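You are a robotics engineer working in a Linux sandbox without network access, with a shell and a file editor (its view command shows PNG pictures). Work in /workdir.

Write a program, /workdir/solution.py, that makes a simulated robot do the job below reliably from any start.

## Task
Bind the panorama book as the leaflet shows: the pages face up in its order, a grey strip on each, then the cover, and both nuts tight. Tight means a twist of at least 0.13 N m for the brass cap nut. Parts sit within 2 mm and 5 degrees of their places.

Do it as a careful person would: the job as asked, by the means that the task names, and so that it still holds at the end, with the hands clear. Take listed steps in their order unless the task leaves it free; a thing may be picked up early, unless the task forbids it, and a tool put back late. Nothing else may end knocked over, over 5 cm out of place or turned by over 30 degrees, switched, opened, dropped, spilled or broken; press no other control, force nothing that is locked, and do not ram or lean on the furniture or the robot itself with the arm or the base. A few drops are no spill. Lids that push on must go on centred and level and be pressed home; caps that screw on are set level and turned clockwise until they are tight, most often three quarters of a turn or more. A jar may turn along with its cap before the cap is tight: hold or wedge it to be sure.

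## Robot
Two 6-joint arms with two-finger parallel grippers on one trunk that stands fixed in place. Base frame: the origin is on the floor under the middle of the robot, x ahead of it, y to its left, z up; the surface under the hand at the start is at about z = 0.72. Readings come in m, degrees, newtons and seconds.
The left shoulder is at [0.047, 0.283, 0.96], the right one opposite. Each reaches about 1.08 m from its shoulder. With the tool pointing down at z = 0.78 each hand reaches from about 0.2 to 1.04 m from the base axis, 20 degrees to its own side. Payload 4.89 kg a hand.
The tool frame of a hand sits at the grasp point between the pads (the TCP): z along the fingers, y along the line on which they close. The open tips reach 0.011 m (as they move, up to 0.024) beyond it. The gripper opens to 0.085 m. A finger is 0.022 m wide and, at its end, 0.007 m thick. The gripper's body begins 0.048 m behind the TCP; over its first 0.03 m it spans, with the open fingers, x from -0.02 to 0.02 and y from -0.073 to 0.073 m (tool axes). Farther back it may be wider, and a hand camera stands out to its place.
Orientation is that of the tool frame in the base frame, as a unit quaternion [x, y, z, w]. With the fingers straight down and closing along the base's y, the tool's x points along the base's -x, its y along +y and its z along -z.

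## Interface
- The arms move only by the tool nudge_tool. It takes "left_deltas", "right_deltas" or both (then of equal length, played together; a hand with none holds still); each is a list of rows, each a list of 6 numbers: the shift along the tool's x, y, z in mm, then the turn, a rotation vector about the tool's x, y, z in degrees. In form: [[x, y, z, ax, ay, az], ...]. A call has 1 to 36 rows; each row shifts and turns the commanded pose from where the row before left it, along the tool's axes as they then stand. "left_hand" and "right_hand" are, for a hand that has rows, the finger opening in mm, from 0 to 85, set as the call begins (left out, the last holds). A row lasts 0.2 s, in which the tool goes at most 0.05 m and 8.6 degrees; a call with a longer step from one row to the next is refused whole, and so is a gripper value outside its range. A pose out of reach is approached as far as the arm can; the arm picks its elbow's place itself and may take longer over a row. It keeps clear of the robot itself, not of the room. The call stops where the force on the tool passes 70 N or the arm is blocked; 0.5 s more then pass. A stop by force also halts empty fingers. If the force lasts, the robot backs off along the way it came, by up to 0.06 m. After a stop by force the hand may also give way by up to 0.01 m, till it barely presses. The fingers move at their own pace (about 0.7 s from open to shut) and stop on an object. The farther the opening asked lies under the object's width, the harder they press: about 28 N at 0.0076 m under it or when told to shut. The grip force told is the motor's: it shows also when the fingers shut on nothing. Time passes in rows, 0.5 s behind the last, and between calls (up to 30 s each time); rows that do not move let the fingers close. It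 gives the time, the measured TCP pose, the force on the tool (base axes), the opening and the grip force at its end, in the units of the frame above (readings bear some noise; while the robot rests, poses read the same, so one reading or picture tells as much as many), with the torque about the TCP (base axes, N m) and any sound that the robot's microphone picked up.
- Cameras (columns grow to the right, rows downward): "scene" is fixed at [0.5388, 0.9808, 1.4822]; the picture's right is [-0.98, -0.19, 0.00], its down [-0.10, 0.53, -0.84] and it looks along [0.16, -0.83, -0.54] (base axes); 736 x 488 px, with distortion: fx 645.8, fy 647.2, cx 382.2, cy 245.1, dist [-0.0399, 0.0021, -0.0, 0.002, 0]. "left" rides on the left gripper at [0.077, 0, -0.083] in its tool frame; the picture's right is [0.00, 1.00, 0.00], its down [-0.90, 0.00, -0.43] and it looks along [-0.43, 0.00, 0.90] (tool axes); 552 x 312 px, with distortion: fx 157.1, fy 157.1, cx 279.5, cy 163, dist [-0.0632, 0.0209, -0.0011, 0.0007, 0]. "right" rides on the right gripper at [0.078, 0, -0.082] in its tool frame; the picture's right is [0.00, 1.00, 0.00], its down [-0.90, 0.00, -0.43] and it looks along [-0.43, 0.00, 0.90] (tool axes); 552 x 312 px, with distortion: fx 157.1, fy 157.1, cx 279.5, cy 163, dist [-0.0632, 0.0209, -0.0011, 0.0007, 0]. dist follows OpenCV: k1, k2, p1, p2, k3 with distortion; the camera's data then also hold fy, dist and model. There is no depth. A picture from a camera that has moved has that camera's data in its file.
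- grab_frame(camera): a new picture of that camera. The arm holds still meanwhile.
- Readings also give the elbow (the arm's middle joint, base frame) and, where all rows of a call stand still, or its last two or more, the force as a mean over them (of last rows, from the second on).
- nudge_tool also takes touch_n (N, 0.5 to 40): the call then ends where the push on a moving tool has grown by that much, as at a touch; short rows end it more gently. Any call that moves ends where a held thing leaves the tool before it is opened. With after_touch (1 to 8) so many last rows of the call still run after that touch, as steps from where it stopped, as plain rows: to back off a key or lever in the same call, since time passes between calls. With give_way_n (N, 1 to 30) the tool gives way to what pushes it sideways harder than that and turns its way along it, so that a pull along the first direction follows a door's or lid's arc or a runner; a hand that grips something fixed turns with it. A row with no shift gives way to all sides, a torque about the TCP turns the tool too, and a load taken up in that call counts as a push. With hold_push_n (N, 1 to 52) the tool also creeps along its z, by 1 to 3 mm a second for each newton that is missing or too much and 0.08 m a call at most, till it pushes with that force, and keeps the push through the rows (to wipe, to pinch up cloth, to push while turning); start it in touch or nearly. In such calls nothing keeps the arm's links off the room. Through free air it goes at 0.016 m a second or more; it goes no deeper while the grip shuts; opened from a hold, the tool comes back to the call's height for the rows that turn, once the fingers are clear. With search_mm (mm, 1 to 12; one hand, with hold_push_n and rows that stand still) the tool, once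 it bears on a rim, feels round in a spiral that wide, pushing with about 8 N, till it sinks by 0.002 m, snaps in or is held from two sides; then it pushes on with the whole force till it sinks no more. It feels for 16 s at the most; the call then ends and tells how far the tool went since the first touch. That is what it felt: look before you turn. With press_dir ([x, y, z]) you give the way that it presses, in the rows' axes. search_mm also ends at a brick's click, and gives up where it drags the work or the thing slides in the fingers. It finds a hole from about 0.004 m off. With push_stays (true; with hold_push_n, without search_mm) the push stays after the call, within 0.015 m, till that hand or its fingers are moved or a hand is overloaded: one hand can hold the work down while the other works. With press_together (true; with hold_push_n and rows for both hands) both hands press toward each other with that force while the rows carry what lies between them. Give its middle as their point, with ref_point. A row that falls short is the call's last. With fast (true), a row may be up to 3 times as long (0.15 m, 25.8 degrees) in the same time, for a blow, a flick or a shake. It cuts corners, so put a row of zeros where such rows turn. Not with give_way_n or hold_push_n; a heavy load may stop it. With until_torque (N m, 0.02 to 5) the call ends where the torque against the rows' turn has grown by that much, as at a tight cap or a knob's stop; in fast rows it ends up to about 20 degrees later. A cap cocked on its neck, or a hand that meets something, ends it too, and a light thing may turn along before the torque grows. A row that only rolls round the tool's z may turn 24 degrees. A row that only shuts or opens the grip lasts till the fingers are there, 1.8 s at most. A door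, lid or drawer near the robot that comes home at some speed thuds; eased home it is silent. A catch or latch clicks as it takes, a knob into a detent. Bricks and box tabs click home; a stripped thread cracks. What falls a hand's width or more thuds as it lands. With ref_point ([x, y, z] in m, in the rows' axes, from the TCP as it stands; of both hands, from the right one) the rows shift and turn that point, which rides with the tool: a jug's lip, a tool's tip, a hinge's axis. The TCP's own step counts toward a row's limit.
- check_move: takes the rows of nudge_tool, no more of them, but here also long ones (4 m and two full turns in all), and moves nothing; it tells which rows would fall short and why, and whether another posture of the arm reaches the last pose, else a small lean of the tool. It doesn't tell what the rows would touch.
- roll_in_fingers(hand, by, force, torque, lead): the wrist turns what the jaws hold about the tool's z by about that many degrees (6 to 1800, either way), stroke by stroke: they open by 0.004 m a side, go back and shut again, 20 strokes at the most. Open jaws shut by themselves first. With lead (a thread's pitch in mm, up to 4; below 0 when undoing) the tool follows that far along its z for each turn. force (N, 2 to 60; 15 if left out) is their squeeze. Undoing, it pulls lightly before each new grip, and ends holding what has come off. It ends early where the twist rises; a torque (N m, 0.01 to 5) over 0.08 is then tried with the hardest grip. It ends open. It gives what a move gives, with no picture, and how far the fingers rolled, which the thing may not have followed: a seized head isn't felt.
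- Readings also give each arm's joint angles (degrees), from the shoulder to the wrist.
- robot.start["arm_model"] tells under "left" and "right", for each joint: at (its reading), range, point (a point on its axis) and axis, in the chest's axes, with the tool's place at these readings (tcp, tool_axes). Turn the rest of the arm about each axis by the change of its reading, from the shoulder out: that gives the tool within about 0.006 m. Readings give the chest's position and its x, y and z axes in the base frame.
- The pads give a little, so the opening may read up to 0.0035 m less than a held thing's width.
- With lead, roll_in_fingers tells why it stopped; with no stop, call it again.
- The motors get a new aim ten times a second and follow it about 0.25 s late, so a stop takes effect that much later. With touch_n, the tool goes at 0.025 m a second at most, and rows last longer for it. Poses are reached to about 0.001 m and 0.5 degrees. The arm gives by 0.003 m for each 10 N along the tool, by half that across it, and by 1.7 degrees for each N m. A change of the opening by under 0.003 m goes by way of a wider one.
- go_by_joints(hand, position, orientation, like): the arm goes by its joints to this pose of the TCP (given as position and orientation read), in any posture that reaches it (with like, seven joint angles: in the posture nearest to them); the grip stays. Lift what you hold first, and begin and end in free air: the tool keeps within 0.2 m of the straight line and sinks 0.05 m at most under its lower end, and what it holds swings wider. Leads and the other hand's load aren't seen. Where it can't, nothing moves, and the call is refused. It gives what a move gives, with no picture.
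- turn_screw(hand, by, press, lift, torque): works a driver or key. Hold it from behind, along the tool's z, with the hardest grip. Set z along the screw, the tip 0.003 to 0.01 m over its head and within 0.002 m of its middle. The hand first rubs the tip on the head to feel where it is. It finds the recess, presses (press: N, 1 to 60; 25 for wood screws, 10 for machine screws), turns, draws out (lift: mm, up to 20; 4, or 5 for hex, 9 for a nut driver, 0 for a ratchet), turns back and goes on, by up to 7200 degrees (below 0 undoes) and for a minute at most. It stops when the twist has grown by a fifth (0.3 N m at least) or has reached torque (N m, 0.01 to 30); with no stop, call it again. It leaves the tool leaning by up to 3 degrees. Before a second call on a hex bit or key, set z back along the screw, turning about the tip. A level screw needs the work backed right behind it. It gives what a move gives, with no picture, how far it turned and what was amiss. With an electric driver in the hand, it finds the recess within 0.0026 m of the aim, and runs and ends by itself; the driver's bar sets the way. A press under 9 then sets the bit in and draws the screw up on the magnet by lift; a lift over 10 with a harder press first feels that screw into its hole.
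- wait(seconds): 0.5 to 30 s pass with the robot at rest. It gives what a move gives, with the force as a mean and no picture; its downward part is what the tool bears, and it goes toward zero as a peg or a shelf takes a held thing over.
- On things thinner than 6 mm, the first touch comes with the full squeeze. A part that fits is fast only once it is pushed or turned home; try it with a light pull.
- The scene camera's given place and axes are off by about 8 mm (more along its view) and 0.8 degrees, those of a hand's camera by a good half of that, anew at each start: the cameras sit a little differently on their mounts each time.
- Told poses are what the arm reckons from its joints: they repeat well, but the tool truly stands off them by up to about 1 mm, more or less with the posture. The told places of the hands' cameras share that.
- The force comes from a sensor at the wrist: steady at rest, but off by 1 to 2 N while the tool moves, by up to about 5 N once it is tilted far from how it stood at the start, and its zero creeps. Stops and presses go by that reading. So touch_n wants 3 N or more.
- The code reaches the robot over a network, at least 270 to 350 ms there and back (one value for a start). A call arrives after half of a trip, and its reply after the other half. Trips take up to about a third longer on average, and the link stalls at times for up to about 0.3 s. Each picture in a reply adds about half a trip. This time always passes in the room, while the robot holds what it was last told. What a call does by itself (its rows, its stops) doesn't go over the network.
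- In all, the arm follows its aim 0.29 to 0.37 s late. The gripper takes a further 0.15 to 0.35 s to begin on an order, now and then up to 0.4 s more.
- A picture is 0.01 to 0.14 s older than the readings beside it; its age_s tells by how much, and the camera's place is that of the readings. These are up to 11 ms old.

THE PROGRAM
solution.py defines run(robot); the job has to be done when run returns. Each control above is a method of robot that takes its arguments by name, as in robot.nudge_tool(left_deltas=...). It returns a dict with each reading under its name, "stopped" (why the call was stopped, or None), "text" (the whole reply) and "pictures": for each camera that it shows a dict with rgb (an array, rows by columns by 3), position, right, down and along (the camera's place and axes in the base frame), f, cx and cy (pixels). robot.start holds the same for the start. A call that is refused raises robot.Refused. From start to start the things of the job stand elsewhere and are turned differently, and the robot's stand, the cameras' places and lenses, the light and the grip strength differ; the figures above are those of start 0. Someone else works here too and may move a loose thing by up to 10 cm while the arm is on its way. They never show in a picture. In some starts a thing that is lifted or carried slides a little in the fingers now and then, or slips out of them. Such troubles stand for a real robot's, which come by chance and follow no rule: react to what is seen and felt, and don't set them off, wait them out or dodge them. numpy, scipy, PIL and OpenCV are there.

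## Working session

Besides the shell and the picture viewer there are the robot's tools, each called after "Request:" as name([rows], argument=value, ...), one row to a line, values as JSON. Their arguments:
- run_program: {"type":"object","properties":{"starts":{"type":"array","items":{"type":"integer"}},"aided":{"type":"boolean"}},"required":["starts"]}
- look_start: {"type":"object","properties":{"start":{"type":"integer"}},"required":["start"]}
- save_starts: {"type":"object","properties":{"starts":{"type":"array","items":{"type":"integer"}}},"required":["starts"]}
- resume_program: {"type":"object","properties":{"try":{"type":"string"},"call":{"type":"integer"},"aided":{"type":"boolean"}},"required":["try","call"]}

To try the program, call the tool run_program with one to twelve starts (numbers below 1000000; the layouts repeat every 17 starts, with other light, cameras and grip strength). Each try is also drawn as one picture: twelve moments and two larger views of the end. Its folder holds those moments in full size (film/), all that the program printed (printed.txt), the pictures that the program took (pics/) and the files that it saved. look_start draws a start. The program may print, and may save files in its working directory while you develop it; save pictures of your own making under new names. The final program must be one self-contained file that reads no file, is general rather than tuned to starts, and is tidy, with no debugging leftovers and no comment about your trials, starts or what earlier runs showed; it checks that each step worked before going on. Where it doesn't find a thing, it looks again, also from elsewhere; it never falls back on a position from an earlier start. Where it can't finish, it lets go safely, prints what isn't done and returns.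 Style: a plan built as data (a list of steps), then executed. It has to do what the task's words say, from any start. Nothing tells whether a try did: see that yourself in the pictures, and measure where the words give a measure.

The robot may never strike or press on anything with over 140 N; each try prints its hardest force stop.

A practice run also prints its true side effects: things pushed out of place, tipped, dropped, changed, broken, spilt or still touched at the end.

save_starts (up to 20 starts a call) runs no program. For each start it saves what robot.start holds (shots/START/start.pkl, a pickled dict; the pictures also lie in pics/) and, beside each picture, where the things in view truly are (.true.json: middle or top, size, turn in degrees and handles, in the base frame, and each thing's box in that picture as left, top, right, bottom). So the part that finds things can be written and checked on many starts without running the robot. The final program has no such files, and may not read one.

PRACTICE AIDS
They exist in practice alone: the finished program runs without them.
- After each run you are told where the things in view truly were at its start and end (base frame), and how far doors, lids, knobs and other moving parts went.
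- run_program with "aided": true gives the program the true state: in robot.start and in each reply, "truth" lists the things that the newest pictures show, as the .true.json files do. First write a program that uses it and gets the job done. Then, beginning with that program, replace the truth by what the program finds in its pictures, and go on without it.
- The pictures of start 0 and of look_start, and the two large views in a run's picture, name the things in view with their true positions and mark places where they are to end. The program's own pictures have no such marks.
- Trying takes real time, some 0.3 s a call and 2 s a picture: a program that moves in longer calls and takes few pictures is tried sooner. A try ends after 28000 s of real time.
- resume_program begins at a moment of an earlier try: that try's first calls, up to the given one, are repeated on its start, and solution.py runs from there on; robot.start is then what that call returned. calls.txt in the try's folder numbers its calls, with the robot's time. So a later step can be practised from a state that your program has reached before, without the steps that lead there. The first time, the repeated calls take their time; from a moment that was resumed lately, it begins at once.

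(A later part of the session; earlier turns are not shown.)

```bash
cd /workdir; cat src/30_shapes.py; sed -n 1,420p src/50_job.py
```

```text
# ------------------------------------------------------------------------------------ shapes
# A part's frame lies in the middle of its underside: x along its length, y toward its holes.

HALF_LENGTH, HALF_WIDTH = 70.0, 28.0
HOLE_X, HOLE_Y, HOLE_RADIUS = 45.0, 20.0, 3.25
PAGE, HINGE, STRIP, COVER, NUT = 5.5, 2.0, 3.5, 4.0, 11.5
NUT_RADIUS, POST_RADIUS, POST = 9.0, 2.5, 39.0
BED = 20.0
BOARD, RAIL = 8.0, 17.0
RESTS = ("rest", "short rest")
RISE = {"strip": STRIP, "cover": COVER, "nut": 0.0, **dict.fromkeys(PAGE_ORDER, HINGE)}
SLIDING = np.array([1, 1, 0, 0, 0, 1])
OPPONENTS = np.array([(1, -1, 0), (0, -1, 1), (0.13, 0.13, 0.13)]).T


def line(colour, start, end, z, drop=0.0, rim=True, spacing=7.0):
    """Edge points, with the named colour to the left of the way from start to end.

    A row holds: point, direction, outward normal, height of the side that shares its colour, radius (of an
    upright rod), colour layer, and whether the colour ends there.
    """
    start, end = np.r_[start, z][:3], np.r_[end, z][:3]
    count = max(5, round(np.linalg.norm(end - start) / spacing))
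    along = unit(end - start)
    return [np.r_[start + (end - start) * (k + 0.5) / count, along, unit(np.cross(along, UP)), drop, 0, LAYER[colour], rim]
            for k in range(count)]


def chain(colour, points, z, drop=0.0, **options):
    return [row for a, b in zip(points, points[1:]) for row in line(colour, a, b, z, drop, **options)]


def frame(colour, x, y0, y1, z, drop=0.0, **options):
    return chain(colour, [(-x, y0), (x, y0), (x, y1), (-x, y1), (-x, y0)], z, drop, **options)


def circle(colour, centre, radius, z, drop=0.0, count=8, rim=True):
    """Edge points round a disc, or round a hole if the radius is negative."""
    angles = np.arange(count) * 2 * np.pi / count
    return [np.r_[np.r_[centre, z] + radius * out, np.cross(UP, out), out, drop, 0, LAYER[colour], rim]
            for out in np.c_[np.cos(angles), np.sin(angles), 0 * angles]]


def holes(colour, y, z):
    return [row for x in (-HOLE_X, HOLE_X) for row in circle(colour, (x, y), -HOLE_RADIUS, z, rim=False)]


def posts(level=0.0):
    sides = [np.r_[x, HOLE_Y, z, UP, 0, 0, 0, 0, side * POST_RADIUS, LAYER["brass"], 0]
             for x in (-HOLE_X, HOLE_X) for side in (-1, 1) for z in np.linspace(level + 4, POST - 1, 14)]
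    return sides + [row for x in (-HOLE_X, HOLE_X) for row in circle("brass", (x, HOLE_Y), POST_RADIUS, POST, rim=False)]


class Shape:
    """What is known of a kind of thing: its solids, its edges and how it may lie."""

    def __init__(self, solids, edges, levels, play, marks=(), insets=(2.5,), ground="ground", half_turn=False):
        self.solids, self.levels, self.half_turn = solids, levels, half_turn
        self.play = np.r_[play[:3], np.radians(play[3:])]
        self.set_edges(edges)
        points, outward, layer = self.points[self.rim], self.outward[self.rim], self.layer[self.rim]
        inside = np.vstack([points - inset * outward for inset in insets])
        outside = np.vstack([points + (inset + 2) * outward for inset in insets])
        layer = np.tile(layer, len(insets))
        spots = [(inside, layer, 1.0), (inside, LAYER[ground], -0.7), (outside, layer, -0.6)]
        spots += [(np.linspace(a, b, 8), LAYER[colour], weight) for colour, a, b, weight in marks]
        self.spots = np.vstack([p for p, _, _ in spots])
        self.spot_layer = np.hstack([np.broadcast_to(k, len(p)) for p, k, _ in spots])
        self.spot_weight = np.hstack([np.full(len(p), w) for p, _, w in spots]) / len(inside)
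        self.inside, self.marks = slice(len(inside)), slice(3 * len(inside), None)
        # When a part leans steeply, its side comes into view, and the spots beside it have to make way.
        self.spot_dodge = np.zeros_like(self.spots)
        self.spot_dodge[2 * len(inside):3 * len(inside), 2] = -5 * np.tile(outward[:, 1], len(insets))
        self.corners = np.vstack([corners(box) for box in solids])
        self.top = self.corners[:, 2].max()

    def set_edges(self, edges):
        rows = np.array(edges)
        self.points, self.along, self.outward = rows[:, 0:3], rows[:, 3:6], rows[:, 6:9]
        self.drop, self.radius, self.layer, self.rim = rows[:, 9], rows[:, 10], rows[:, 11].astype(int), rows[:, 12] > 0

    @cached_property
    def face(self):
        """Points all over the top."""
        return np.vstack([lattice(*(np.linspace(a + 1, b - 1, int(b - a) // 4 + 1) for a, b in (box[0:2], box[2:4])), [box[5]])
                          for box in self.solids])

    @property
    def sole(self):
        return self.face * (1, 1, 0)

    def outline(self, place, view):
        """The edge points that make the shape's outline in a view, and their outward normals."""
        sight = apply(inverse(place), view.pose[:3, 3]) - self.points
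        outward = self.outward + np.sign(self.radius)[:, None] * unit(np.cross(sight, UP))
        lit = self.rim & (self.outward @ place[2, :3] > 0.35)
        lowered = np.where(lit, self.points[:, 2], self.drop) * (np.sum(sight * self.outward, 1) > 0)
        return self.points + np.abs(self.radius)[:, None] * outward - lowered[:, None] * UP, outward


LOOSE = dict(levels=(1, 9, 18), play=(4, 4, 5, 12, 5, 4))
X, Y = HALF_LENGTH, HALF_WIDTH


def page_shape(colour):
    edges = (frame(colour, X, -Y, 10, PAGE, PAGE / 2) + holes("white", HOLE_Y, HINGE)
             + chain("white", [(X, 10), (X, Y), (-X, Y), (-X, 10)], HINGE)
             + frame(colour, 62, -23, 5, PAGE, rim=False, spacing=12))
    return Shape([(-X, X, -Y, 10, 0, PAGE), (-X, X, 10, Y, 0, HINGE)], edges, **LOOSE)


def rest_shape(half):
    return Shape([(-75, 75, -half, half, 0, BOARD)] + [(x - 4, x + 4, -half, half, BOARD, RAIL) for x in (-56, 56)],
                 frame("wood", 75, -half, half, BOARD, BOARD, spacing=12), (0,), (4, 4, 0, 0, 0, 3),
                 [(colour, (x, -half + 22, BOARD), (x, half - 22, BOARD), weight)
                  for x in (-45, -15, 15, 45) for colour, weight in (("wood", 1.5), ("table", -1.5))],
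                 insets=(3, 10), ground="table", half_turn=True)


SHAPES = {colour: page_shape(colour) for colour in PAGE_ORDER}
SHAPES["strip"] = Shape([(-X, X, -8, 8, 0, STRIP)], frame("grey", X, -8, 8, STRIP, spacing=5.5) + holes("grey", 0, STRIP),
                        marks=[("grey", (x, -0.5, STRIP), (x, 0.5, STRIP), -0.2) for x in (-HOLE_X, HOLE_X)], half_turn=True, **LOOSE)
SHAPES["cover"] = Shape([(-X, X, -Y, Y, 0, COVER)], frame("leather", X, -Y, Y, COVER, COVER) + holes("leather", HOLE_Y, COVER),
                        marks=[("leather", (-40, y, COVER), (40, y, COVER), np.sign(y)) for y in (-11, -7, 9, 13)], **LOOSE)
SHAPES["nut"] = Shape([(-NUT_RADIUS, NUT_RADIUS, -NUT_RADIUS, NUT_RADIUS, 0, NUT)],
                      circle("brass", (0, 0), NUT_RADIUS - 0.7, NUT, count=24), (0, 8), (3, 3, 0, 0, 0, 0), insets=(3,))
SHAPES["book"] = Shape([(-X - 11, X + 11, -35, 35, -BED, 0), (-X - 11, -X, -35, 35, 0, 10), (X, X + 11, -35, 35, 0, 10)]
                       + [(x - 2.5, x + 2.5, HOLE_Y - 2.5, HOLE_Y + 2.5, 0, POST) for x in (-HOLE_X, HOLE_X)],
                       frame("leather", X, -Y, Y, 0, COVER / 2) + posts(), (BED,), (3, 3, 1, 0, 0, 3),
                       [("wood", (x, -25, 6), (x, 25, 6), 1) for x in (-76, 76)]
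                       + [("brass", (x, HOLE_Y, POST - 9), (x, HOLE_Y, POST - 1), 3) for x in (-HOLE_X, HOLE_X)], ground="table")
SHAPES["rest"] = rest_shape(125)
SHAPES["short rest"] = rest_shape(115)
SHAPES["leaflet"] = Shape([(-215, 215, z * 0.47 - 4, 190, 0, z + 15) for z in range(0, 260, 15)],
                          line("white", (-210, 0), (210, 0), 0, spacing=12), (0,), (8, 4, 0, 0, 0, 2), insets=(4,))


# How a nut that has tumbled by so many degrees lies in the upright pose that stands in for it.
TUMBLES = {0: np.eye(4), 90: pose((-NUT / 2, 0, NUT_RADIUS)) @ turn("y", 90), 180: pose((0, 0, NUT)) @ turn("y", 180)}


@dataclass(eq=False)
class Thing:
    """A thing on the table. `under` names the part that hides some of it."""
    kind: str
    pose: np.ndarray
    score: float = 0.0
    closeups: tuple = ()
    under: str = None
    tumble: int = 0

    @property
    def shape(self):
        return SHAPES[self.kind]

    @property
    def centre(self):
        return apply(self.pose, (0, 0, self.shape.top / 2))

    def seen_by(self, camera):
        return any(view.camera is camera for view in self.closeups)


# ------------------------------------------------------------------------- finding the things

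def best_views(thing, views, count=4):
    """The views that show most of a thing, from nearest by, each with a weight."""
    points = apply(thing.pose, thing.shape.points)
    rated = []
    for view in views:
        shown = sample(view.clear, view.project(points)[None]).mean()
        sight = view.pose[:3, 3] - points.mean(0)
        if shown > 0.3 and np.hypot(*sight[:2]) < 60 + 1.3 * sight[2]:
            rated.append((shown * sight[2] / np.linalg.norm(sight) ** 2, view))
    return sorted(rated, key=lambda pair: -pair[0])[:count]


def spot_values(shape, places, rated):
    """For each of several poses and each spot of the shape: how well it is seen, and in its colour."""
    steepness = np.interp(places[:, 2, 1], (-0.85, -0.55, 0.55, 0.85), (-1, 0, 0, 1))
    spots = shape.spots + steepness[:, None, None] * shape.spot_dodge
    points = spots @ places[:, :3, :3].transpose(0, 2, 1) + places[:, None, :3, 3]
    seen = coloured = 0.0
    for weight, view in rated:
        pixels = view.project(points)
        shown = weight * sample(view.clear, pixels)
        seen, coloured = seen + shown, coloured + shown * view.colour_at(pixels, shape.spot_layer)
    return seen / rated[0][0], coloured / (seen + 0.02 * rated[0][0])


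def rate(thing, views):
    """How much of the thing the views can show, and how well that matches (1 at best)."""
    rated = best_views(thing, views)
    if not rated:
        return 0.0, 0.0
    shape = thing.shape
    seen, values = (row[0] for row in spot_values(shape, thing.pose[None], rated))
    shown = np.mean(seen[shape.inside] > 0.3)
    return shown, values @ shape.spot_weight / max(shown, 0.5)


def settle(thing, views, play, rounds=10):
    """Moves a thing to where its colours match best, by random search."""
    rated, shape = best_views(thing, views), thing.shape
    if not rated:
        return thing
    chance = np.random.default_rng(0)
    mean = np.zeros(6)
    for _ in range(rounds):
        trials = mean + play * np.r_[np.zeros((1, 6)), chance.normal(size=(59, 6))]
        places = thing.pose @ poses(trials[:, :3], Rotation.from_rotvec(trials[:, 3:]).as_matrix())
        lowest = (places[:, 2, :3] @ shape.corners.T).min(1) + places[:, 2, 3]
        scores = spot_values(shape, places, rated)[1] @ shape.spot_weight - 0.03 * np.maximum(0, TABLE - 1 - lowest)
        elite = trials[np.argsort(-scores)[:10]]
        play = 0.45 * play + 0.55 * np.sqrt(np.mean((elite - (mean + elite.mean(0)) / 2) ** 2, 0))
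        mean = elite.mean(0)
    return Thing(thing.kind, thing.pose @ twist(mean))


def find_edges(shape, place, view, reach):
    """Points of the shape's outline, where the picture shows them, their normals and weights."""
    points, outward = shape.outline(place, view)
    places, normals = edge_normals(lambda p: view.project(apply(place, p)), points, shape.along, outward)
    steps = np.arange(-reach - 2, reach + 2.01, 0.5)
    pixels = places[:, None] + steps[:, None] * normals[:, None]
    shades = sample(view.rgb, pixels, cv2.INTER_CUBIC)
    shades /= shades.mean(1, keepdims=True) + 4
    change = np.linalg.norm((shades[:, 6:-2] - shades[:, 2:-6]) @ OPPONENTS, axis=2)
    colour = view.colour_at(pixels, shape.layer[:, None])
    ending = np.where(shape.rim[:, None], np.maximum(colour[:, :-8] - colour[:, 8:], 0), 0.7)
    nearness = np.exp(-0.5 * (steps[4:-4] / reach) ** 2)
    best = (np.sqrt(change) * ending * nearness).argmax(1)
    rows = np.arange(len(best))
    found = peak(change * (np.abs(np.arange(change.shape[1]) - best[:, None]) <= 2))
    weights = ending[rows, best] * np.minimum(change[rows, best] / 0.12, 1) * (np.abs(steps[4] + 0.5 * found) < reach - 0.4)
    places = places + (steps[4] + 0.5 * found)[:, None] * normals
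    weights *= sample(view.clear, places[None])[0] > 0.99
    keep = weights > 0.2
    return points[keep], places[keep], normals[keep], weights[keep]


def fit_edges(shape, place, views, play=None, reaches=(4, 2.5, 2)):
    """The pose, near the given one, at which the shape's edges lie on those in the pictures."""
    play = shape.play if play is None else play
    state = np.zeros(6)
    for reach in reaches:
        found = [(view, *find_edges(shape, place @ twist(state * play), view, reach)) for view in views]

        def misfit(x):
            moved = place @ twist(x * play)
            gaps = [weights * tamed(np.sum((view.project(apply(moved, points)) - places) * normals, 1) / (0.25 * reach))
                    for view, points, places, normals, weights in found]
            return np.hstack([gap * np.sqrt(25 / max(len(gap), 25)) for gap in gaps] + [x / 2])

        state = least_squares(misfit, state, max_nfev=12).x
    return place @ twist(state * play)


def edges_met(shape, place, view):
    """How many of the shape's edge points lie right on an edge in the picture."""
    points, places, normals, weights = find_edges(shape, place, view, 2)
    return weights @ np.exp(-(np.sum((view.project(apply(place, points)) - places) * normals, 1) / 0.6) ** 2)


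def measure(thing, views, spread=1.0, freedom=1):
    """The thing as the views show it, searched for round the given pose."""
    shape = thing.shape
    if spread:
        thing = settle(thing, views, shape.play * freedom * spread)
    chosen = [view for _, view in best_views(thing, views)]
    place = fit_edges(shape, thing.pose, chosen, shape.play * freedom)
    if shape.play[3] and apply(place, shape.corners * (1, 1, 0))[:, 2].max() < TABLE + 4:
        place = fit_edges(shape, levelled(place, TABLE), chosen, shape.play * SLIDING)
    thing = Thing(thing.kind, place)
    thing.score = rate(thing, views)[1]
    return thing


# ----------------------------------------------------------------------- moving about, looking

PARK = {"left": tool_pose((500, 600, 1020), 0), "right": tool_pose((500, -600, 1020), 0)}
# Where each camera looks down from to survey the table: x, y, yaw and outward lean.
SURVEY = {"right": ((600, -430, 0, 0), (740, -430, 0, 0), (840, -430, 0, 15), (830, -170, 0, 18),
                    (730, -170, 0, 0), (600, -170, 0, 0), (720, -290, 90, 0), (760, -160, -90, 0)),
          "left": ((600, 280, 0, 0), (740, 280, 0, 0), (840, 280, 0, 15), (810, 50, 0, 22),
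                   (720, 50, 0, 0), (600, 50, 0, 0), (720, 40, 90, 0), (760, 220, -90, 0))}
# Each new survey is made from elsewhere: its shift in x and y, and its height.
SURVEY_SHIFTS = ((0, 0, 975), (-20, 60, 960), (10, -50, 990))
< truncated lines 290-463 >
...     surveyed = False
        for _ in range(14):
            move = self.next_move(kind, usable)
            if not surveyed and (not move or (move.cost > DRAG and self.missing(kind))):
                self.search(kind)
                surveyed = True
            elif not move:
                break
            elif move.thing.kind not in RESTS and not move.thing.seen_by(move.arm.camera):
                self.inspect(move.arm, move.thing, yaw_and_lean(move.tool)[0])
            elif not move.grasp:
                self.drag(move)
            elif move.brace is not None:
                self.unwedge(move)
            else:
                self.pick(move.arm, move.grasp)
                if move.thing.kind == kind and usable(move.arm, move.arm.load, self.relief()):
                    self.failures.clear()
                    return move.arm
                self.put_down(move.arm, takers if move.thing.kind == kind else self.arms)
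        raise Trouble(f"found no {kind} part that can be taken")

    def missing(self, kind):
        """Whether fewer parts of a kind are known than there must be."""
        known = sum(thing.kind == kind for thing in self.scene.things + self.scene.stack)
        return known < {"strip": len(PAGE_ORDER), "nut": 2}.get(kind, 1)

    def search(self, kind):
        """Looks all over the table again and, if a part is still missing, on the book."""
        self.forget_closeups()
        self.survey()
        if self.missing(kind):
            thing = Thing(kind, shifted(self.scene.fixed["book"].pose, UP * self.scene.level))
            self.scene.things.append(thing)
            self.inspect(self.nearest_arm(thing), thing, 90 * self.surveys)

    def nearest_arm(self, thing):
        return max(self.arms, key=lambda arm: arm.posture(tool_pose(thing.centre, 0))[0])

    def next_move(self, kind, usable):
        """The cheapest move toward taking such a part; what is clearly seen to lie on the book goes first."""
        things = self.scene.on_book()
        moves = [move for thing in things for move in self.moves(thing, usable if thing.kind == kind else None)]
        if not moves and all(thing.score < 0.5 for thing in things):
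            moves = [move for thing in self.scene.of_kind(kind) for move in self.moves(thing, usable)]
        print("  moves", [(m.thing.kind[:3], int(m.thing.centre[1]), m.arm.side[0], "g" if m.grasp else "d", round(m.cost, 1)) for m in sorted(moves, key=lambda m: m.cost)[:4]])  # DEV
        return min(moves, key=lambda move: move.cost, default=None)

    def moves(self, thing, usable, depth=0):
        """What can be done to take a thing, or to clear the way to it."""
        if self.scene.holder(thing):
            return self.braced_moves(thing)
        others = self.scene.lying_on(thing) if depth < 2 else []
        moves = [] if others else self.own_moves(thing, usable)
        if not others and not depth and all(move.cost > ASIDE for move in moves):
            others = [other for other in self.scene.of_kind(*RISE) if other is not thing and crowds(other, thing, 12)]
            if not thing.closeups:
                moves.append(Move(ASIDE, self.nearest_arm(thing), thing, tool_pose(thing.centre, heading(thing.pose))))
            elif thing.kind in ("strip", "nut") and self.rests_moved < REST_STROKE / 3 and crowds(self.scene.fixed["book"], thing, 22):
                moves += [move for rest in self.scene.of_kind(*RESTS) if crowds(rest, thing, 15) for move in self.widenings(rest, thing)]
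        return moves + [replace(move, cost=move.cost + ASIDE) for other in others for move in self.moves(other, None, depth + 1)]

    def retries(self, tool, radius=12):
        return RETRY * sum(distance(tool, failed) < radius for failed in self.failures)

    def ranked(self, options):
        """The grasps with their costs, the cheapest first. Failures count most against the very spot."""
        costs = [grasp.cost + self.retries(grasp.tool) + self.retries(grasp.tool, 100) / 2 for grasp in options]
        return sorted(zip(costs, options), key=lambda pair: pair[0])

    def braced_moves(self, strip):
        """For each arm, the best grasp of a wedged strip that leaves room for the other hand on the book."""
        relief, moves = self.relief(strip), []
        options, shift = self.ranked(grasps(strip, relief)), strip.pose[:3, :3] @ way_out(strip, self.scene.holder(strip))
        for arm in self.arms:
            braces, wrist = self.braces(self.helper(arm)), (0, 0, -arm.hand_length, 1)
            for cost, grasp in options if len(braces) else ():
                fitting = braces[((grasp.tool - braces) @ wrist)[:, 1] * np.sign(arm.base[1]) > 150]
                way = [shifted(grasp.tool, shift * share) for share in np.linspace(0, 1, 8)]
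                if len(fitting) and relief.room(way, gripper_points(grasp.width), 0).min() > -2:
                    fitting = fitting[np.minimum(clearances(fitting, way[0]), clearances(fitting, way[-1])) > 25]
                    if len(fitting) and arm.reaches(way[0], 20) and arm.reaches(way[-1], 20):
                        moves.append(Move(cost - strip.seen_by(arm.camera), arm, strip, grasp.tool, grasp, fitting[0], shift))
                        break
        return moves

    def own_moves(self, thing, usable):
        relief, whole = self.relief(thing), self.relief()
        options, moves = self.ranked(grasps(thing, relief) + pinches(thing, relief)), []
        for arm in self.arms:
            bias = (8 * max(0.0, 0.65 - thing.score) - 0.002 * arm.posture(tool_pose(thing.centre, 0))[0]
                    - 1.0 * thing.seen_by(arm.camera)
                    - 1.0 * any(lies_on(thing, other) for other in self.scene.of_kind(*RISE) if other is not thing))
            best = None
            for cost, grasp in options:
                if best and cost + bias >= best.cost:
                    break
                if arm.reaches(grasp.tool, 6):
                    direct = not usable or usable(arm, Load(thing.kind, grasp.width, grasp.hold, grasp.hold), whole)
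                    if direct or not best:
                        best = Move(cost + bias + RELAY * (not direct), arm, thing, grasp.tool, grasp)
            if not best or best.cost > DRAG:
                moves += [replace(move, cost=move.cost + bias) for move in self.drags(arm, thing, relief)]
            moves += [best] if best else []
        return moves

    def slides(self, thing, relief):
        """The shifts, the shortest first, that take a part to where the fingers get round it. Walls may guide it a little."""
        shape = thing.shape
        flat = levelled(thing.pose, apply(thing.pose, shape.corners)[:, 2].min())
        keel = shape.sole * (1, 1 - 3 / shape.corners[:, 1].max(), 1)
        angles = sorted([*range(-180, 180, 15), -177, -3, 3, 177], key=lambda angle: abs(abs(angle) - 90))
        for length, angle in itertools.product(range(20, 156, 15), angles):
            shift = length * (flat @ turn("z", angle))[:3, 0]
            end = shifted(flat, shift)
            way = poses(np.linspace(5 * unit(shift), shift, length // 5)) @ thing.pose
            spots = [spot for spot in end @ poses(lattice((0, -40, 40, -55, 55), [0], [0])) if relief.room(spot, finger_zone(thing.kind), 2) > -2.5]
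            takes = (spot @ pose((0, 0, 25)) @ turn("y", pitch) @ FINGERS_DOWN for spot in spots for pitch in (0, -14, 14))
            if (relief.room(way, keel, 0).min() > -2.5 and self.scene.inside_table(apply(end, shape.sole)[None]).mean() > 15
                    and any(arm.posture(take)[0] > 15 for take in takes for arm in self.arms)):
                yield shift

    def drags(self, arm, thing, relief):
        """The cheapest way, if there is one, to slide a part to a better place."""
        best, itself = Move(np.inf, arm, thing, None), Relief([thing])
        for shift in self.slides(thing, relief) if thing.kind != "nut" else ():
            basis = DRAG + np.linalg.norm(shift) / 50
            if basis >= best.cost:
                break
            for costs, tools, stroke, rubs in pushes(thing, shift, arm.outward(thing.centre)):
                costs = costs + basis + self.retries(tools[0]) + self.retries(tools[0], 60) / 2
                keep = (costs < best.cost) & (rubs or itself.room(tools, SHUT_FINGERS, 2) > -1)
                ways = poses(np.linspace(0 * stroke, stroke, 16)) @ tools[keep, None]
                clear = [relief.room(ways, SHUT_FINGERS, margin).min(1) > (0.5 if rubs else -1) for margin in (0, 2)]
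                for cost, way in sorted(zip((costs[keep] + 3 * ~clear[1])[clear[0]], ways[clear[0]]), key=lambda option: option[0]):
                    if cost < best.cost and arm.reaches(way[0], 6) and arm.reaches(way[-1], 6):
                        best = Move(cost, arm, thing, way[0], shift=stroke, rubs=rubs)
        return [best] if best.cost < np.inf else []

    def widenings(self, rest, thing):
        """The ways to draw a rest, by its far rail, away from a part that lies in the gap between it and the book."""
        across, relief = apply(inverse(rest.pose), thing.centre)[0], self.relief(rest)
        stroke = -np.sign(across) * REST_STROKE * rest.pose[:3, 0]
        end, keel = shifted(rest.pose, stroke), 0.95 * rest.shape.sole
        if abs(across) < 70 or self.scene.inside_table(apply(end, keel)[None]).min() < 2:
            return
        hindrances = [other for other in self.scene.everything if other not in (rest, thing) and Relief([other]).room(end, keel, 0) < -1]
        if all(other.kind in RISE for other in hindrances):
            tools = shifted(shut_fingers(heading(rest.pose), np.zeros((1, 3)))[0], apply(rest.pose, (-38 * np.sign(across), 0, BOARD)))
            for arm, tool in itertools.product(self.arms, tools):
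                way = poses(np.linspace(0 * stroke, stroke, 8)) @ tool
                if relief.room(way, SHUT_FINGERS, 2).min() > 0 and arm.reaches(way[0], 6) and arm.reaches(way[-1], 6):
                    awkward = abs(arm.posture(tool)[1]) / 360 + 0.5 * (not thing.seen_by(arm.camera))
                    yield Move(WIDEN + ASIDE * len(hindrances) + awkward + self.retries(tool), arm, rest, tool, shift=stroke)

    def drag(self, move):
        """Sets the shut fingers on a thing or behind it, and slides it along."""
        arm, thing = move.arm, move.thing
        print("drag", thing.kind, arm.side, move.rubs, fmt(thing.pose), move.shift.round(), fmt(inverse(thing.pose) @ move.tool @ FINGERS_DOWN))  # DEV
        self.failures.append(move.tool)
        self.travel(arm, arm.drawn_in(shifted(move.tool, UP * 25)), 0)
        self.home_in(arm, shifted(move.tool, UP * 12), 0.7)
        touched = arm.feel(shifted(arm.aim, -UP * (20 if move.rubs else 13.5)), slow=14)
        print("  touch", touched, fmt(inverse(move.tool) @ arm.measured()))  # DEV
        start = arm.aim
        if touched and (move.rubs or start[2, 3] > move.tool[2, 3] + 2.5):
            arm.bear_down(6, shifted(start, move.shift))
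        elif not move.rubs:
            arm.feel(shifted(start, move.shift), slow=0, force=12)
        print("  dragged", fmt(inverse(move.tool) @ arm.measured()), arm.force.round(1), arm.reading["stopped"])  # DEV
        stroke = (arm.aim - start)[:3, 3] * (1, 1, 0)
        thing.pose = shifted(thing.pose, 0.7 * stroke)
        if thing.kind in RESTS:
            self.rests_moved += np.linalg.norm(stroke)
        arm.lift(25)
        self.forget_closeups()
        self.inspect(arm, thing)

    def forget_closeups(self):
        for thing in self.scene.things:
            thing.closeups = ()

    def home_in(self, arm, target, tolerance=0.45):
        """Brings the tool, or the holes of the part that it holds, right over their places."""
        for slack in (0.0, 0.0, 0.1, 0.2, 0.35, 0.5, np.inf):
            view = arm.look()
            hold, points = np.eye(4), [(0, 0, tip_reach(arm.opening))]
            if arm.load:
                self.see_load(arm, view)
                hold, points = arm.load.hold, hole_places(arm.load.kind)
            errors = apply(view.tool @ hold, points) - apply(target, points)
            print("    home", errors.round(1).tolist())  # DEV
            if max(np.linalg.norm(errors[:, :2], axis=1).max(), np.abs(errors[:, 2]).max() - 0.8) < tolerance + slack:
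                return
            correction = untwist(inverse(view.tool) @ target @ inverse(hold))
            arm.move(arm.aim @ twist(correction * np.r_[np.where(np.abs(correction[:3]) < 2, 0.7, 1), 0.8, 0.8, 0.8]))

    def pick(self, arm, grasp):
        self.close_on(arm, grasp, self.approach(arm, grasp))
        self.lift_off(arm, grasp.thing)

    def approach(self, arm, grasp):
        """Brings the open fingers over a part, with a last look on the way. Returns the pose to close them in."""
        thing = grasp.thing
        print("pick", thing.kind, arm.side, fmt(thing.pose), "%.2f" % thing.score, "cost %.1f w %.0f/%.0f" % (grasp.cost, grasp.width, grasp.opening), grasp.lands, fmt(inverse(grasp.hold) @ FINGERS_DOWN))  # DEV
        self.forget_closeups()
        self.travel(arm, arm.drawn_in(grasp.tool @ pose((0, 0, -25))), grasp.opening)
        views = self.scene.masked([arm.look()], thing)
        steep = slope(thing.pose @ TUMBLES[thing.tumble]) > 40
        place = thing.pose if steep else fit_edges(thing.shape, thing.pose, views, thing.shape.play * SLIDING)
        shown, score = rate(Thing(thing.kind, place), views)
        print("  last look", fmt(inverse(thing.pose) @ place), "%.2f %.2f" % (shown, score))  # DEV
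        if distance(place, thing.pose) > (6 if thing.under else 3) or (shown > 0.4 and score < 0.5 * min(thing.score, 1) and slope(place) < 40):
            raise Trouble(f"the {thing.kind} part has moved")
        tool = place @ inverse(thing.pose) @ grasp.tool
        self.failures.append(tool)
        if grasp.opening - grasp.width < 5 or grasp.width < 10:
            self.home_in(arm, tool @ pose((0, 0, -18)), 0.5)
        else:
            arm.move(tool @ pose((0, 0, -18)))
        return tool

    def close_on(self, arm, grasp, tool):
        """Lowers the open fingers and closes them; where their tips meet something, they keep in touch with it."""
        def short():
            return tip_reach(grasp.width) - tip_reach(arm.opening) - (inverse(tool) @ arm.measured())[2, 3]

        growth = tip_reach(grasp.width) - tip_reach(grasp.opening)
        goal = arm.aim @ pose((0, 0, 18))
        if arm.feel(goal @ pose((0, 0, (growth + 4) * grasp.lands)), slow=11):
            print("  touch", fmt(inverse(tool) @ arm.measured()), "growth %.1f" % growth)  # DEV
            arm.press()
            print("  press", fmt(inverse(tool) @ arm.measured()), arm.force.round(1), "short %.1f" % short())  # DEV
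            if grasp.width > 10 and (short() > 1 or grasp.opening - grasp.width < 7):
                # The back of a finger may rest on something: half closed, the fingers can go deeper.
```

```bash
cd /workdir; sed -n 8,190p src/50_job.py
```

```text
                    (730, -170, 0, 0), (600, -170, 0, 0), (720, -290, 90, 0), (760, -160, -90, 0)),
          "left": ((600, 280, 0, 0), (740, 280, 0, 0), (840, 280, 0, 15), (810, 50, 0, 22),
                   (720, 50, 0, 0), (600, 50, 0, 0), (720, 40, 90, 0), (760, 220, -90, 0))}
# Each new survey is made from elsewhere: its shift in x and y, and its height.
SURVEY_SHIFTS = ((0, 0, 975), (-20, 60, 960), (10, -50, 990))
WIDE = 85.0


def fmt(matrix):  # DEV
    return "(%.1f %.1f %.1f | %.1f %.1f %.1f)" % (*matrix[:3, 3], *np.degrees(untwist(matrix)[3:]))  # DEV


class Lookout:
    """Moves the two hands over the table and keeps the scene up to date."""

    def __init__(self, robot):
        self.robot = robot
        self.arms = [Arm(robot, side) for side in ("right", "left")]
        self.scene, self.books, self.surveys = None, {}, 0

    def relief(self, without=None):
        """The heights of all things but one; a strip that it hides may as well stick in it as lie under it."""
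        things = self.scene.everything if self.scene else []
        return Relief([replace(thing, pose=shifted(thing.pose, UP * 3)) if without and thing.under == without.kind else thing
                       for thing in things if thing is not without])

    def travel(self, arm, target, opening=None):
        """Takes the hand to the target, no higher over the things than it has to go."""
        for other in self.arms:
            if other is not arm:
                self.park(other)
        points = np.vstack([gripper_points(width) for width in (arm.opening, opening or arm.opening)]
                           + ([apply(arm.load.hold, arm.load.shape.sole)] if arm.load else []))
        relief = self.relief()
        for back, rise in itertools.product((0, 40, 120), range(0, 160, 10)):
            height = (max if arm.load else min)(arm.aim[2, 3], target[2, 3]) + rise
            first, second = (arm.drawn_in(shifted(end, (-back, 0, max(height - end[2, 3], 0)))) for end in (arm.aim, target))
            room = relief.room([first] + arm.between(first, second, 6.0, 3.0), points, 4)
            if room.min() > 12 or (len(room) < 6 and room.min() > max(2, min(room[0], room[-1]) - 1)):
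                break
        arm.move(first, second, target, opening=opening, step=30.0 if arm.load else 44.0)

    def park(self, arm):
        if distance(arm.aim, PARK[arm.side]) > 20:
            arm.move(arm.drawn_in(shifted(arm.aim, (-20, 0, max(0, 900 - arm.aim[2, 3]))), 10), PARK[arm.side])

    def viewpoints(self, arm, centre, yaw, spread=55):
        """Two poses from which the hand's camera sees a place well."""
        relief = self.relief()
        for back, lean, turned in itertools.product((0, 50, 120, 250), np.radians(range(0, 46, 5)), (0, 180)):
            outward = arm.outward(centre)
            frame = twist(np.r_[centre - back * outward, lean * np.cross(outward, UP)]) @ turn("z", yaw + turned)
            tools = [frame @ pose((52, y, 78)) @ FINGERS_DOWN for y in (-spread, spread)]
            rooms = relief.room(tools, gripper_points(WIDE), 4)
            tools = [shifted(tool, UP * max(0, 14 - room)) for tool, room in zip(tools, rooms)]
            if rooms.min() > -60 and all(arm.reaches(tool, 6) for tool in tools):
                return sorted(tools, key=lambda tool: distance(tool, arm.aim))
        raise Trouble("there is no place to look from")

    def look_from(self, arm, tools):
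        views = []
        for tool in tools:
            self.travel(arm, tool, WIDE)
            views.append(arm.look())
        return views

    def inspect(self, arm, thing, yaw=None):
        yaw = yaw_and_lean(arm.aim)[0] if yaw is None else yaw
        views = self.look_from(arm, self.viewpoints(arm, thing.centre, yaw))
        found = self.scene.review(thing, views)
        if found and found.tumble == 90:
            ends = self.viewpoints(arm, found.centre, heading(found.pose) + 90, 115)
            found = self.scene.review(found, views + self.look_from(arm, ends))
        print("inspect", arm.side[0], thing.kind, thing.centre.round(), "->", [(t.centre.round(1).tolist(), round(slope(t.pose)) + t.tumble, round(t.score, 2)) for t in [found] if t])  # DEV

    def sweep(self, arm):
        tools = []
        for x, y, yaw, lean in SURVEY[arm.side]:
            place = np.array([x, y, 0.0]) + SURVEY_SHIFTS[self.surveys % len(SURVEY_SHIFTS)]
            tool = tool_pose((0, 0, 0), yaw, np.radians(lean) * np.cross(arm.outward(place), UP)[:2])
            tools.append(arm.drawn_in(shifted(tool, place - (tool @ arm.camera.told)[:3, 3]), 8))
        return self.look_from(arm, tools)

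    def survey(self):
        """Looks over the whole table; the first time, it also calibrates the cameras and finds the book."""
        sweeps = [self.sweep(arm) for arm in self.arms]
        views = sum(sweeps, [])
        self.surveys += 1
        if not self.scene:
            for arm, own in zip(self.arms, sweeps):
                arm.camera.calibrate(own)
            scene = Scene(views)
            if "book" not in scene.fixed:
                raise Trouble("the book is not to be seen")
            self.scene = scene
        self.scene.update(views)
        print("survey", [(t.kind[:3], *t.centre[:2].round().astype(int).tolist(), round(t.score, 1)) for t in self.scene.things])  # DEV
        if not self.books:
            self.measure_book()

    def measure_book(self):
        """Measures the book with each arm that can work on it, from where it will do that."""
        for arm in self.arms[::-1]:
            book = self.scene.fixed["book"]
            tools = [book.pose @ turn("z", flip) @ pose((0, y, POST + 26)) @ FINGERS_DOWN for flip in (0, 180) for y in (-35, 35)]
            tools = [arm.drawn_in(tool, 6) for tool in tools]
            if max(np.linalg.norm((tool - book.pose)[:2, 3]) for tool in tools) < 80:
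                views = self.look_from(arm, tools)
                if self.scene.stack:
                    book = Thing("book", self.posts_in(views, book.pose), book.score)
                else:
                    book = measure(book, views, 0.5)
                self.scene.fixed["book"], self.books[arm.side] = book, book.pose
                self.scene.search_wedged(views)
                print("book", arm.side, fmt(book.pose), "%.2f" % book.score, fmt(inverse(book.pose) @ self.posts_in(views, book.pose)))  # DEV
        if not self.books:
            raise Trouble("the book is out of reach")

    def posts_in(self, views, book):
        """The book's pose, going by what is left to be seen of its posts."""
        shape = copy.copy(SHAPES["book"])
        shape.set_edges(posts(self.scene.level))
        return fit_edges(shape, book, views, shape.play * SLIDING)


# ---------------------------------------------------------------------------- handling the parts

SQUEEZE = 5.5
# How far a held part may lie from where it is thought to be: if all went well, and if it slid.
HELD_PLAY = np.r_[2.0, 0.3, 0.7, np.radians((1.0, 0.5, 0.3))]
SLID_PLAY = np.r_[5.0, 0.4, 3.0, np.radians((3.0, 6.0, 0.4))]
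# What detours cost, on the scale of the grasps.
RELAY, DRAG, ASIDE, WIDEN, RETRY = 6.0, 11.0, 14.0, 15.0, 4.0
# The one stroke by which a rest may be moved; it leaves the rest well within its place.
REST_STROKE = 32.0
# The push that keeps the book in its jig (N), and how far an arm gives sideways (mm for each N).
HOLD_DOWN, GIVE = 35.0, 0.45


@dataclass
class Load:
    """A held part: its pose in the tool frame as last seen, and as it was when it last moved there."""
    kind: str
    width: float
    hold: np.ndarray
    anchor: np.ndarray

    @property
    def shape(self):
        return SHAPES[self.kind]

    @property
    def askew(self):
        return self.hold[2, 2] > -0.68


@dataclass
class Move:
    """The next thing to do to a loose part: to take it by a grasp, with the other hand as a brace or not, or to slide it along."""
    cost: float
    arm: Arm
    thing: Thing
    tool: np.ndarray
    grasp: Grasp = None
    brace: np.ndarray = None
    shift: np.ndarray = None
    rubs: bool = False


class Handler(Lookout):
    """Gets parts into a hand, by way of moving them or others first if it has to."""

    def __init__(self, robot):
        super().__init__(robot)
        self.failures, self.rests_moved = [], 0.0

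    def fetch(self, kind, takers, usable):
        """Ends with a part of this kind in one of the takers' hands, held in a usable way."""
        surveyed = False
        for _ in range(14):
            move = self.next_move(kind, usable)
            if not surveyed and (not move or (move.cost > DRAG and self.missing(kind))):
                self.search(kind)
```

```bash
cd /workdir; sed -n 420,560p src/50_job.py; cat src/40_arm.py
```

```text
                # The back of a finger may rest on something: half closed, the fingers can go deeper.
                arm.press(min(grasp.width + 2, grasp.opening - 3.1))
                arm.press()
                print("  press", fmt(inverse(tool) @ arm.measured()), arm.force.round(1), "short %.1f" % short())  # DEV
            if short() > grasp.slack:
                raise Trouble("the fingers came down on something")
            if self.scene.inside_table(apply(tool, [lattice([0], (-grasp.opening / 2, grasp.opening / 2), [24])])).min() < 2:
                # A finger that hangs beyond the table must not catch on its edge.
                arm.lift(1.2)
                arm.grip(grasp.width - SQUEEZE)
            else:
                arm.press(grasp.width - SQUEEZE)
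        else:
            arm.move(goal @ pose((0, 0, 1.5 * grasp.lands)))
            print("  no touch", fmt(inverse(tool) @ arm.measured()), "growth %.1f" % growth)  # DEV
            arm.grip(grasp.width - SQUEEZE)
        hold = shifted(grasp.hold, (inverse(arm.measured()) @ tool)[:3, 3] * (1, 0, 1))
        print("  grip %.1f" % arm.opening, arm.grip_force, fmt(inverse(tool) @ arm.measured()), arm.force.round(1))  # DEV
        arm.load = Load(grasp.thing.kind, grasp.width, hold, hold)
        if not arm.holds:
            arm.load = None
            arm.grip(grasp.opening)
            raise Trouble(f"the fingers missed the {grasp.thing.kind} part")

    def lift_off(self, arm, thing):
        self.scene.things.remove(thing)
        arm.lift(25, step=6.0)
        view, load = arm.look(), arm.load
        if load.kind == "strip" and not load.askew:
            # The long edges do not tell where along its length a strip is held.
            holds = {x: load.anchor @ pose((x, 0, 0)) for x in range(-60, 61, 3)}
            best = max(holds, key=lambda x: rate(Thing("strip", view.tool @ holds[x]), [view])[1] + 0.12 * (x == 0))
            print("    along", best)  # DEV
            load.anchor = holds[best]
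        self.see_load(arm, view)
        self.failures.pop()

    def helper(self, arm):
        return self.arms[arm is self.arms[0]]

    def braces(self, arm):
        """The poses in which this arm's shut fingers can hold the book down, the most central and upright first."""
        book, side, relief = self.scene.fixed["book"].pose, np.sign(arm.base[1]), self.relief()
        top = max(page.pose[2, 3] for page in self.scene.stack if page.kind in PAGE_ORDER) + PAGE
        tools = []
        for aside, lean, forward, yaw in lattice((0, 15, 30, 45), (10, 20, 30, 38), (0, 15), (-90, 90, 0, 180)):
            point = np.r_[apply(book, (aside * side * np.sign(book[1, 0]), -4, 0))[:2], top + 11 * np.sin(np.radians(lean))]
            tools.append(tool_pose(point, yaw, np.radians((-side * lean, -forward))) @ pose((0, 0, -tip_reach(0))))
        rooms = relief.room([shifted(tool, UP * 5) for tool in tools], SHUT_FINGERS, 3)
        return np.array([tool for tool, room in zip(tools, rooms) if room > 0 and arm.reaches(shifted(tool, UP * 30), 6) and arm.reaches(tool, 6)])

    def unwedge(self, move):
        """Draws a strip out of the bound page that it sticks in, or part of the way, while the other hand holds the book down."""
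        arm, helper, strip, free = move.arm, self.helper(move.arm), move.thing, False
        tool = self.approach(arm, move.grasp)
        unloaded = arm.force, arm.torque
        self.close_on(arm, move.grasp, tool)
        try:
            arm.grip(0)
            self.hold_book(helper, move.brace)
            free = self.draw(arm, unit(move.shift), *unloaded)
        finally:
            strip.pose = arm.measured() @ arm.load.hold
            if not free:
                arm.load = None
                arm.follow(arm.path(arm.measured(), step=3.0), lag=30)
                arm.grip(move.grasp.opening)
            self.leave_book(helper, move.brace)
        if free:
            self.lift_off(arm, strip)
            self.put_down(arm, self.arms)
            self.measure_book()
        else:
            arm.lift(25)
            self.inspect(arm, strip)

    def beside(self, arm, brace, height):
        """The pose by way of which the helping hand comes and goes on its own side."""
        return arm.drawn_in(shifted(brace, (0, 150 * np.sign(arm.base[1]), height)))

    def hold_book(self, arm, brace):
        print("  brace", fmt(brace), fmt(inverse(self.scene.fixed["book"].pose) @ brace @ pose((0, 0, 24))), clearances([brace], self.helper(arm).aim).round())  # DEV
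        arm.move(self.beside(arm, brace, 85), shifted(brace, UP * 25), opening=0)
        if not arm.feel(shifted(brace, -UP * 8), slow=16):
            raise Trouble("the helping hand did not meet the book")
        arm.bear_down(HOLD_DOWN, *[arm.aim] * 4, push_stays=True)

    def leave_book(self, arm, brace):
        """Eases the push off, lets the book settle, and only then goes up and away."""
        if distance(arm.aim, brace) < 40:
            eased = arm.drawn_in(shifted(arm.aim, UP * 23))
            arm.follow(arm.path(eased, step=2.0) + [eased] * 15, lag=50)
            arm.aim = arm.measured()
            arm.follow(arm.path(arm.drawn_in(shifted(brace, UP * 30)), self.beside(arm, brace, 85), step=10.0), lag=50)
            arm.aim = arm.measured()
        self.park(arm)

    def draw(self, arm, way, force_zero, torque_zero):
        """Keeps up as hard a pull, along the held strip and across it, as the grip can bear. Tells whether it came free."""
        axes = levelled(arm.aim, 0)[:3, :2].T
        ways = np.where(axes @ way < 0, -1, 1)[:, None] * axes
        wanted = np.minimum(ways @ way * (60, 45), (min(0.68 * arm.grip_force, 24), 35))
        bearable, turned, trail = 0.013 * arm.grip_force, 0.0, [arm.measured()]
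        print("  draw", way, wanted.round(1), force_zero, torque_zero)  # DEV
        while len(trail) < 15 or (len(trail) < 90 and distance(trail[-1], trail[-15]) > 1.5):
            pull, torque = ways @ (force_zero - arm.force), arm.torque - torque_zero
            if len(trail) > 3 and np.linalg.norm(pull) < 4.5:
                print("    probe", pull.round(1))  # DEV
                if not arm.feel(shifted(arm.aim, 12 * way + 8 * UP), slow=15, force=5):
                    return arm.holds
                arm.follow(arm.path(trail[-1], step=2.0), lag=30)
            lack = np.minimum(wanted - pull, (10, 25 * (bearable - abs(torque))))
            yielding = np.clip(turned + 8 * torque, -12, 12) - turned
            turned += yielding
            target = pose(arm.aim[:3, 3] + GIVE * lack @ ways, turn("z", yielding)[:3, :3] @ arm.aim[:3, :3])
            ways = apply(turn("z", yielding), ways)
            stop = arm.follow(arm.path(target, step=2.0) + [target] * 30, lag=30)
            trail.append(arm.measured())
            if len(trail) < 14 or len(trail) % 5 == 0: print("   ", len(trail), (ways @ (force_zero - arm.force)).round(1), "%.2f %.1f" % (arm.torque - torque_zero, turned), (trail[-1] - trail[0])[:3, 3].round(1), "%.1f" % arm.opening, arm.reading[self.helper(arm).side + "_wrist_force"], stop)  # DEV
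            if stop or not arm.holds or distance(trail[-1], trail[0]) > 120 or clearances(trail[-1:], self.helper(arm).aim)[0] < 8:
                break
        return False

    def see_load(self, arm, view):
        """Measures how the part lies in the fingers."""
        load = arm.load
        if not arm.holds:
            raise Trouble(f"the {load.kind} part is not in the fingers")
        if load.askew:
            return
        start = view.tool @ load.anchor
        play = load.shape.play > 0
        place = fit_edges(load.shape, start, [view], HELD_PLAY * play, (2.5, 2))
        slid = settle(Thing(load.kind, start), [view], SLID_PLAY * play).pose
        slid = fit_edges(load.shape, slid, [view], SLID_PLAY * play)
        met = [edges_met(load.shape, p, view) for p in (place, slid)]  # DEV
        print("    held", fmt(inverse(start) @ place), fmt(inverse(start) @ slid), "met %.0f %.0f" % tuple(met), "%.2f" % rate(Thing(load.kind, place), [view])[1])  # DEV
        leap = np.linalg.norm(apply(slid, load.shape.corners) - apply(place, load.shape.corners), axis=1).max()
        if load.kind == "nut":
            place = slid
        elif edges_met(load.shape, slid, view) > edges_met(load.shape, place, view) + 3 + 0.7 * leap:
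# -------------------------------------------------------------------------------------- arms

WRIST_LIMIT = 168.0


class Arm:
    """One arm with its gripper and camera. `aim` follows the pose that the arm is told."""

    def __init__(self, robot, side):
        self.robot, self.side, self.reading = robot, side, robot.start
        model = robot.start["arm_model"][side]
        joints = (np.array(model["point"]) + robot.start["chest position"]) * 1000
        across = np.array(model["axis"][1])
        links = np.diff(joints[2:5], axis=0)
        self.base = joints[0]
        self.span = np.linalg.norm(links - np.outer(links @ across, across), axis=1).sum()
        self.offset = (joints[5] - joints[0]) @ across
        self.wrist_link = abs((joints[6] - joints[5]) @ model["axis"][5])
        self.hand_length = np.linalg.norm((np.array(model["tcp"]) - model["point"][6]) * 1000) + self.wrist_link
        self.aim = self.measured()
        self.camera = Camera(robot.start["pictures"][side], self.aim)
        self.load = None

    def measured(self):
        axes = Rotation.from_quat(self.reading[self.side + "_orientation"]).as_matrix()
        return pose(np.array(self.reading[self.side + "_position"]) * 1000, axes)

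    @property
    def opening(self):
        return self.reading[self.side + "_gripper_width"] * 1000

    @property
    def force(self):
        return np.array(self.reading[self.side + "_wrist_force"])

    @property
    def torque(self):
        return self.reading[self.side + "_ft_torque"][2]

    @property
    def grip_force(self):
        return self.reading[self.side + "_grip_force"]

    @property
    def holds(self):
        return bool(self.load) and -min(3, 0.7 * self.load.width) < self.opening - self.load.width < 4 and self.grip_force > 5

    def posture(self, tool):
        """Spare reach, turn of the last joint, bearing of the arm and the two wrist centres."""
        along = tool[:3, 2]
        outer = tool[:3, 3] - self.hand_length * along
        ray = (outer - self.base)[:2]
        bearing = np.arctan2(ray[1], ray[0]) - np.arcsin(self.offset / np.linalg.norm(ray))
        ahead = np.array([np.cos(bearing), np.sin(bearing), 0.0])
        across = np.array([-ahead[1], ahead[0], 0.0])
        link = unit(np.array([-along[2] * across[1], along[2] * across[0],
                              along[0] * across[1] - along[1] * across[0]]))
        inner = outer - self.wrist_link * link
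        spare = self.span - np.hypot((inner - self.base) @ ahead, inner[2] - self.base[2])
        roll = np.degrees(np.arctan2(-link @ tool[:3, 1], -link @ tool[:3, 0]))
        return spare, roll, np.degrees(bearing), inner, outer

    def reaches(self, tool, spare=3.0):
        room, roll = self.posture(tool)[:2]
        return room >= spare and abs(roll) <= WRIST_LIMIT

    def outward(self, point):
        return unit(np.r_[(point - self.base)[:2], 0.0])

    def drawn_in(self, tool, spare=3.0):
        """The pose, moved toward the shoulder as far as it takes to be within reach."""
        for _ in range(4):
            lack = spare - self.posture(tool)[0]
            if lack > 0:
                tool = shifted(tool, -lack * self.outward(tool[:3, 3]))
        return tool

    def between(self, start, end, step, angle):
        """Poses from start to end; the wrist turns the way that its joint allows."""
        ends = []
        for tool in (start, end):
            yaw, lean = yaw_and_lean(tool)
            _, roll, bearing = self.posture(tool)[:3]
            ends.append(np.r_[tool[:3, 3], roll + bearing + wrap(yaw - roll - bearing), lean])
        change = ends[1] - ends[0]
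        swing = np.hypot(change[3], np.degrees(np.linalg.norm(change[4:])))
        count = max(1, int(np.ceil(max(np.linalg.norm(change[:3]) / step, swing / angle))))
        states = (ends[0] + change * i / count for i in range(1, count))
        return [self.drawn_in(tool_pose(s[:3], s[3], s[4:]), 1.0) for s in states] + [end]

    def path(self, *targets, step=44.0):
        path = [self.aim]
        for target in targets:
            path += self.between(path[-1], target, step, 7.5)
        return path

    def follow(self, path, opening=None, lag=8.0, **options):
        """Goes along the poses. Returns why the arm stopped short, or None."""
        if opening is not None:
            options[self.side + "_hand"] = float(np.clip(opening, 0, 85))
        while len(path) > 1:
            part, path = path[:37], path[36:]
            steps = [untwist(inverse(a) @ b) for a, b in zip(part, part[1:])]
            options[self.side + "_deltas"] = [np.r_[s[:3], np.degrees(s[3:])].round(4).tolist() for s in steps]
            self.reading = self.robot.nudge_tool(**options)
            self.aim = part[-1]
            if self.reading["stopped"] or distance(self.measured(), self.aim) > lag:
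                self.aim = self.measured()
                return self.reading["stopped"] or "fell short"
        return None

    def move(self, *targets, opening=None, step=44.0):
        path = self.path(*targets, step=step)
        reason = self.follow(path + path[-1:], opening)
        if reason:
            raise Trouble(f"the {self.side} arm stopped: {reason}")
        if np.degrees(np.linalg.norm(untwist(inverse(self.aim) @ self.measured())[3:])) > 1.2:
            self.aim = pose(self.aim[:3, 3], self.measured()[:3, :3])

    def feel(self, target, slow=8.0, force=3.5):
        """Goes straight to the target, the last mm slowly. Tells whether it touched something."""
        way = (target - self.aim)[:3, 3]
        near = shifted(target, -unit(way) * min(slow, np.linalg.norm(way)))
        if self.follow(self.path(near, step=4.0) + self.between(near, target, 1.0, 2.0), touch_n=force) is None:
            return False
        self.aim = shifted(target, unit(way) * (unit(way) @ (self.measured() - target)[:3, 3]))
        return True

    def press(self, opening=None):
        """Keeps a light push along the fingers for a moment, or while they move."""
        self.follow([self.aim] * 4, opening, hold_push_n=4)
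        self.aim = self.measured()

    def bear_down(self, force, *targets, **options):
        """Pushes straight down, on the spot or on the way through the targets."""
        down = self.aim[:3, :3].T @ -UP
        self.follow([self.aim] * 2 + self.path(*targets, step=2.5), hold_push_n=force, press_dir=down.tolist(), **options)
        self.aim = self.measured()

    def roll(self, degrees, step, **options):
        """Turns the hand about its own axis. Returns why it stopped short, or None."""
        angles = np.linspace(0, degrees, int(abs(degrees) / step) + 2)
        return self.follow([self.aim @ turn("z", angle) for angle in angles], **options)

    def lift(self, height, step=10.0):
        self.move(self.drawn_in(shifted(self.aim, UP * height)), step=step)

    def grip(self, opening):
        self.move(opening=opening)

    def look(self):
        picture = self.robot.grab_frame(camera=self.side)["pictures"][self.side]
        view = View(picture, self.camera, self.opening, self.measured()[:3, 3])
        self.aim = self.aim @ twist(0.3 * untwist(inverse(self.aim) @ view.tool))
        return view
```

```bash
cd /workdir; ls runs | tail -8; d=$(ls -d runs/*041*125* 2>/dev/null | head -1); echo $d; sed -n '455,470p;660,680p' $d/calls.txt | cut -c1-260
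```

```text
038_start111
040_start108
041_start112
041_start113
041_start114
041_start115
041_start116
041_start125
runs/041_start125
455 1048.5 s grab_frame
456 1052.4 s nudge_tool
457 1052.7 s grab_frame
458 1054.4 s nudge_tool
459 1057.2 s nudge_tool
460 1058.8 s nudge_tool
461 1061.0 s nudge_tool
462 1062.5 s nudge_tool
463 1064.6 s nudge_tool
464 1066.8 s nudge_tool
465 1067.1 s grab_frame
466 1069.4 s nudge_tool
467 1069.8 s grab_frame
468 1074.5 s nudge_tool
469 1074.8 s grab_frame
470 1075.3 s grab_frame
660 1437.5 s grab_frame
661 1439.0 s nudge_tool
662 1439.3 s grab_frame
663 1443.3 s nudge_tool
664 1446.2 s nudge_tool
665 1448.0 s nudge_tool
666 1450.0 s nudge_tool
667 1450.3 s grab_frame
668 1452.7 s nudge_tool
669 1453.0 s grab_frame
670 1461.0 s nudge_tool
671 1461.4 s grab_frame
672 1462.9 s nudge_tool
673 1463.3 s grab_frame
674 1467.5 s nudge_tool
675 1470.2 s nudge_tool
676 1472.1 s nudge_tool
677 1474.8 s nudge_tool
678 1475.2 s grab_frame
679 1477.7 s nudge_tool
680 1478.1 s grab_frame
```

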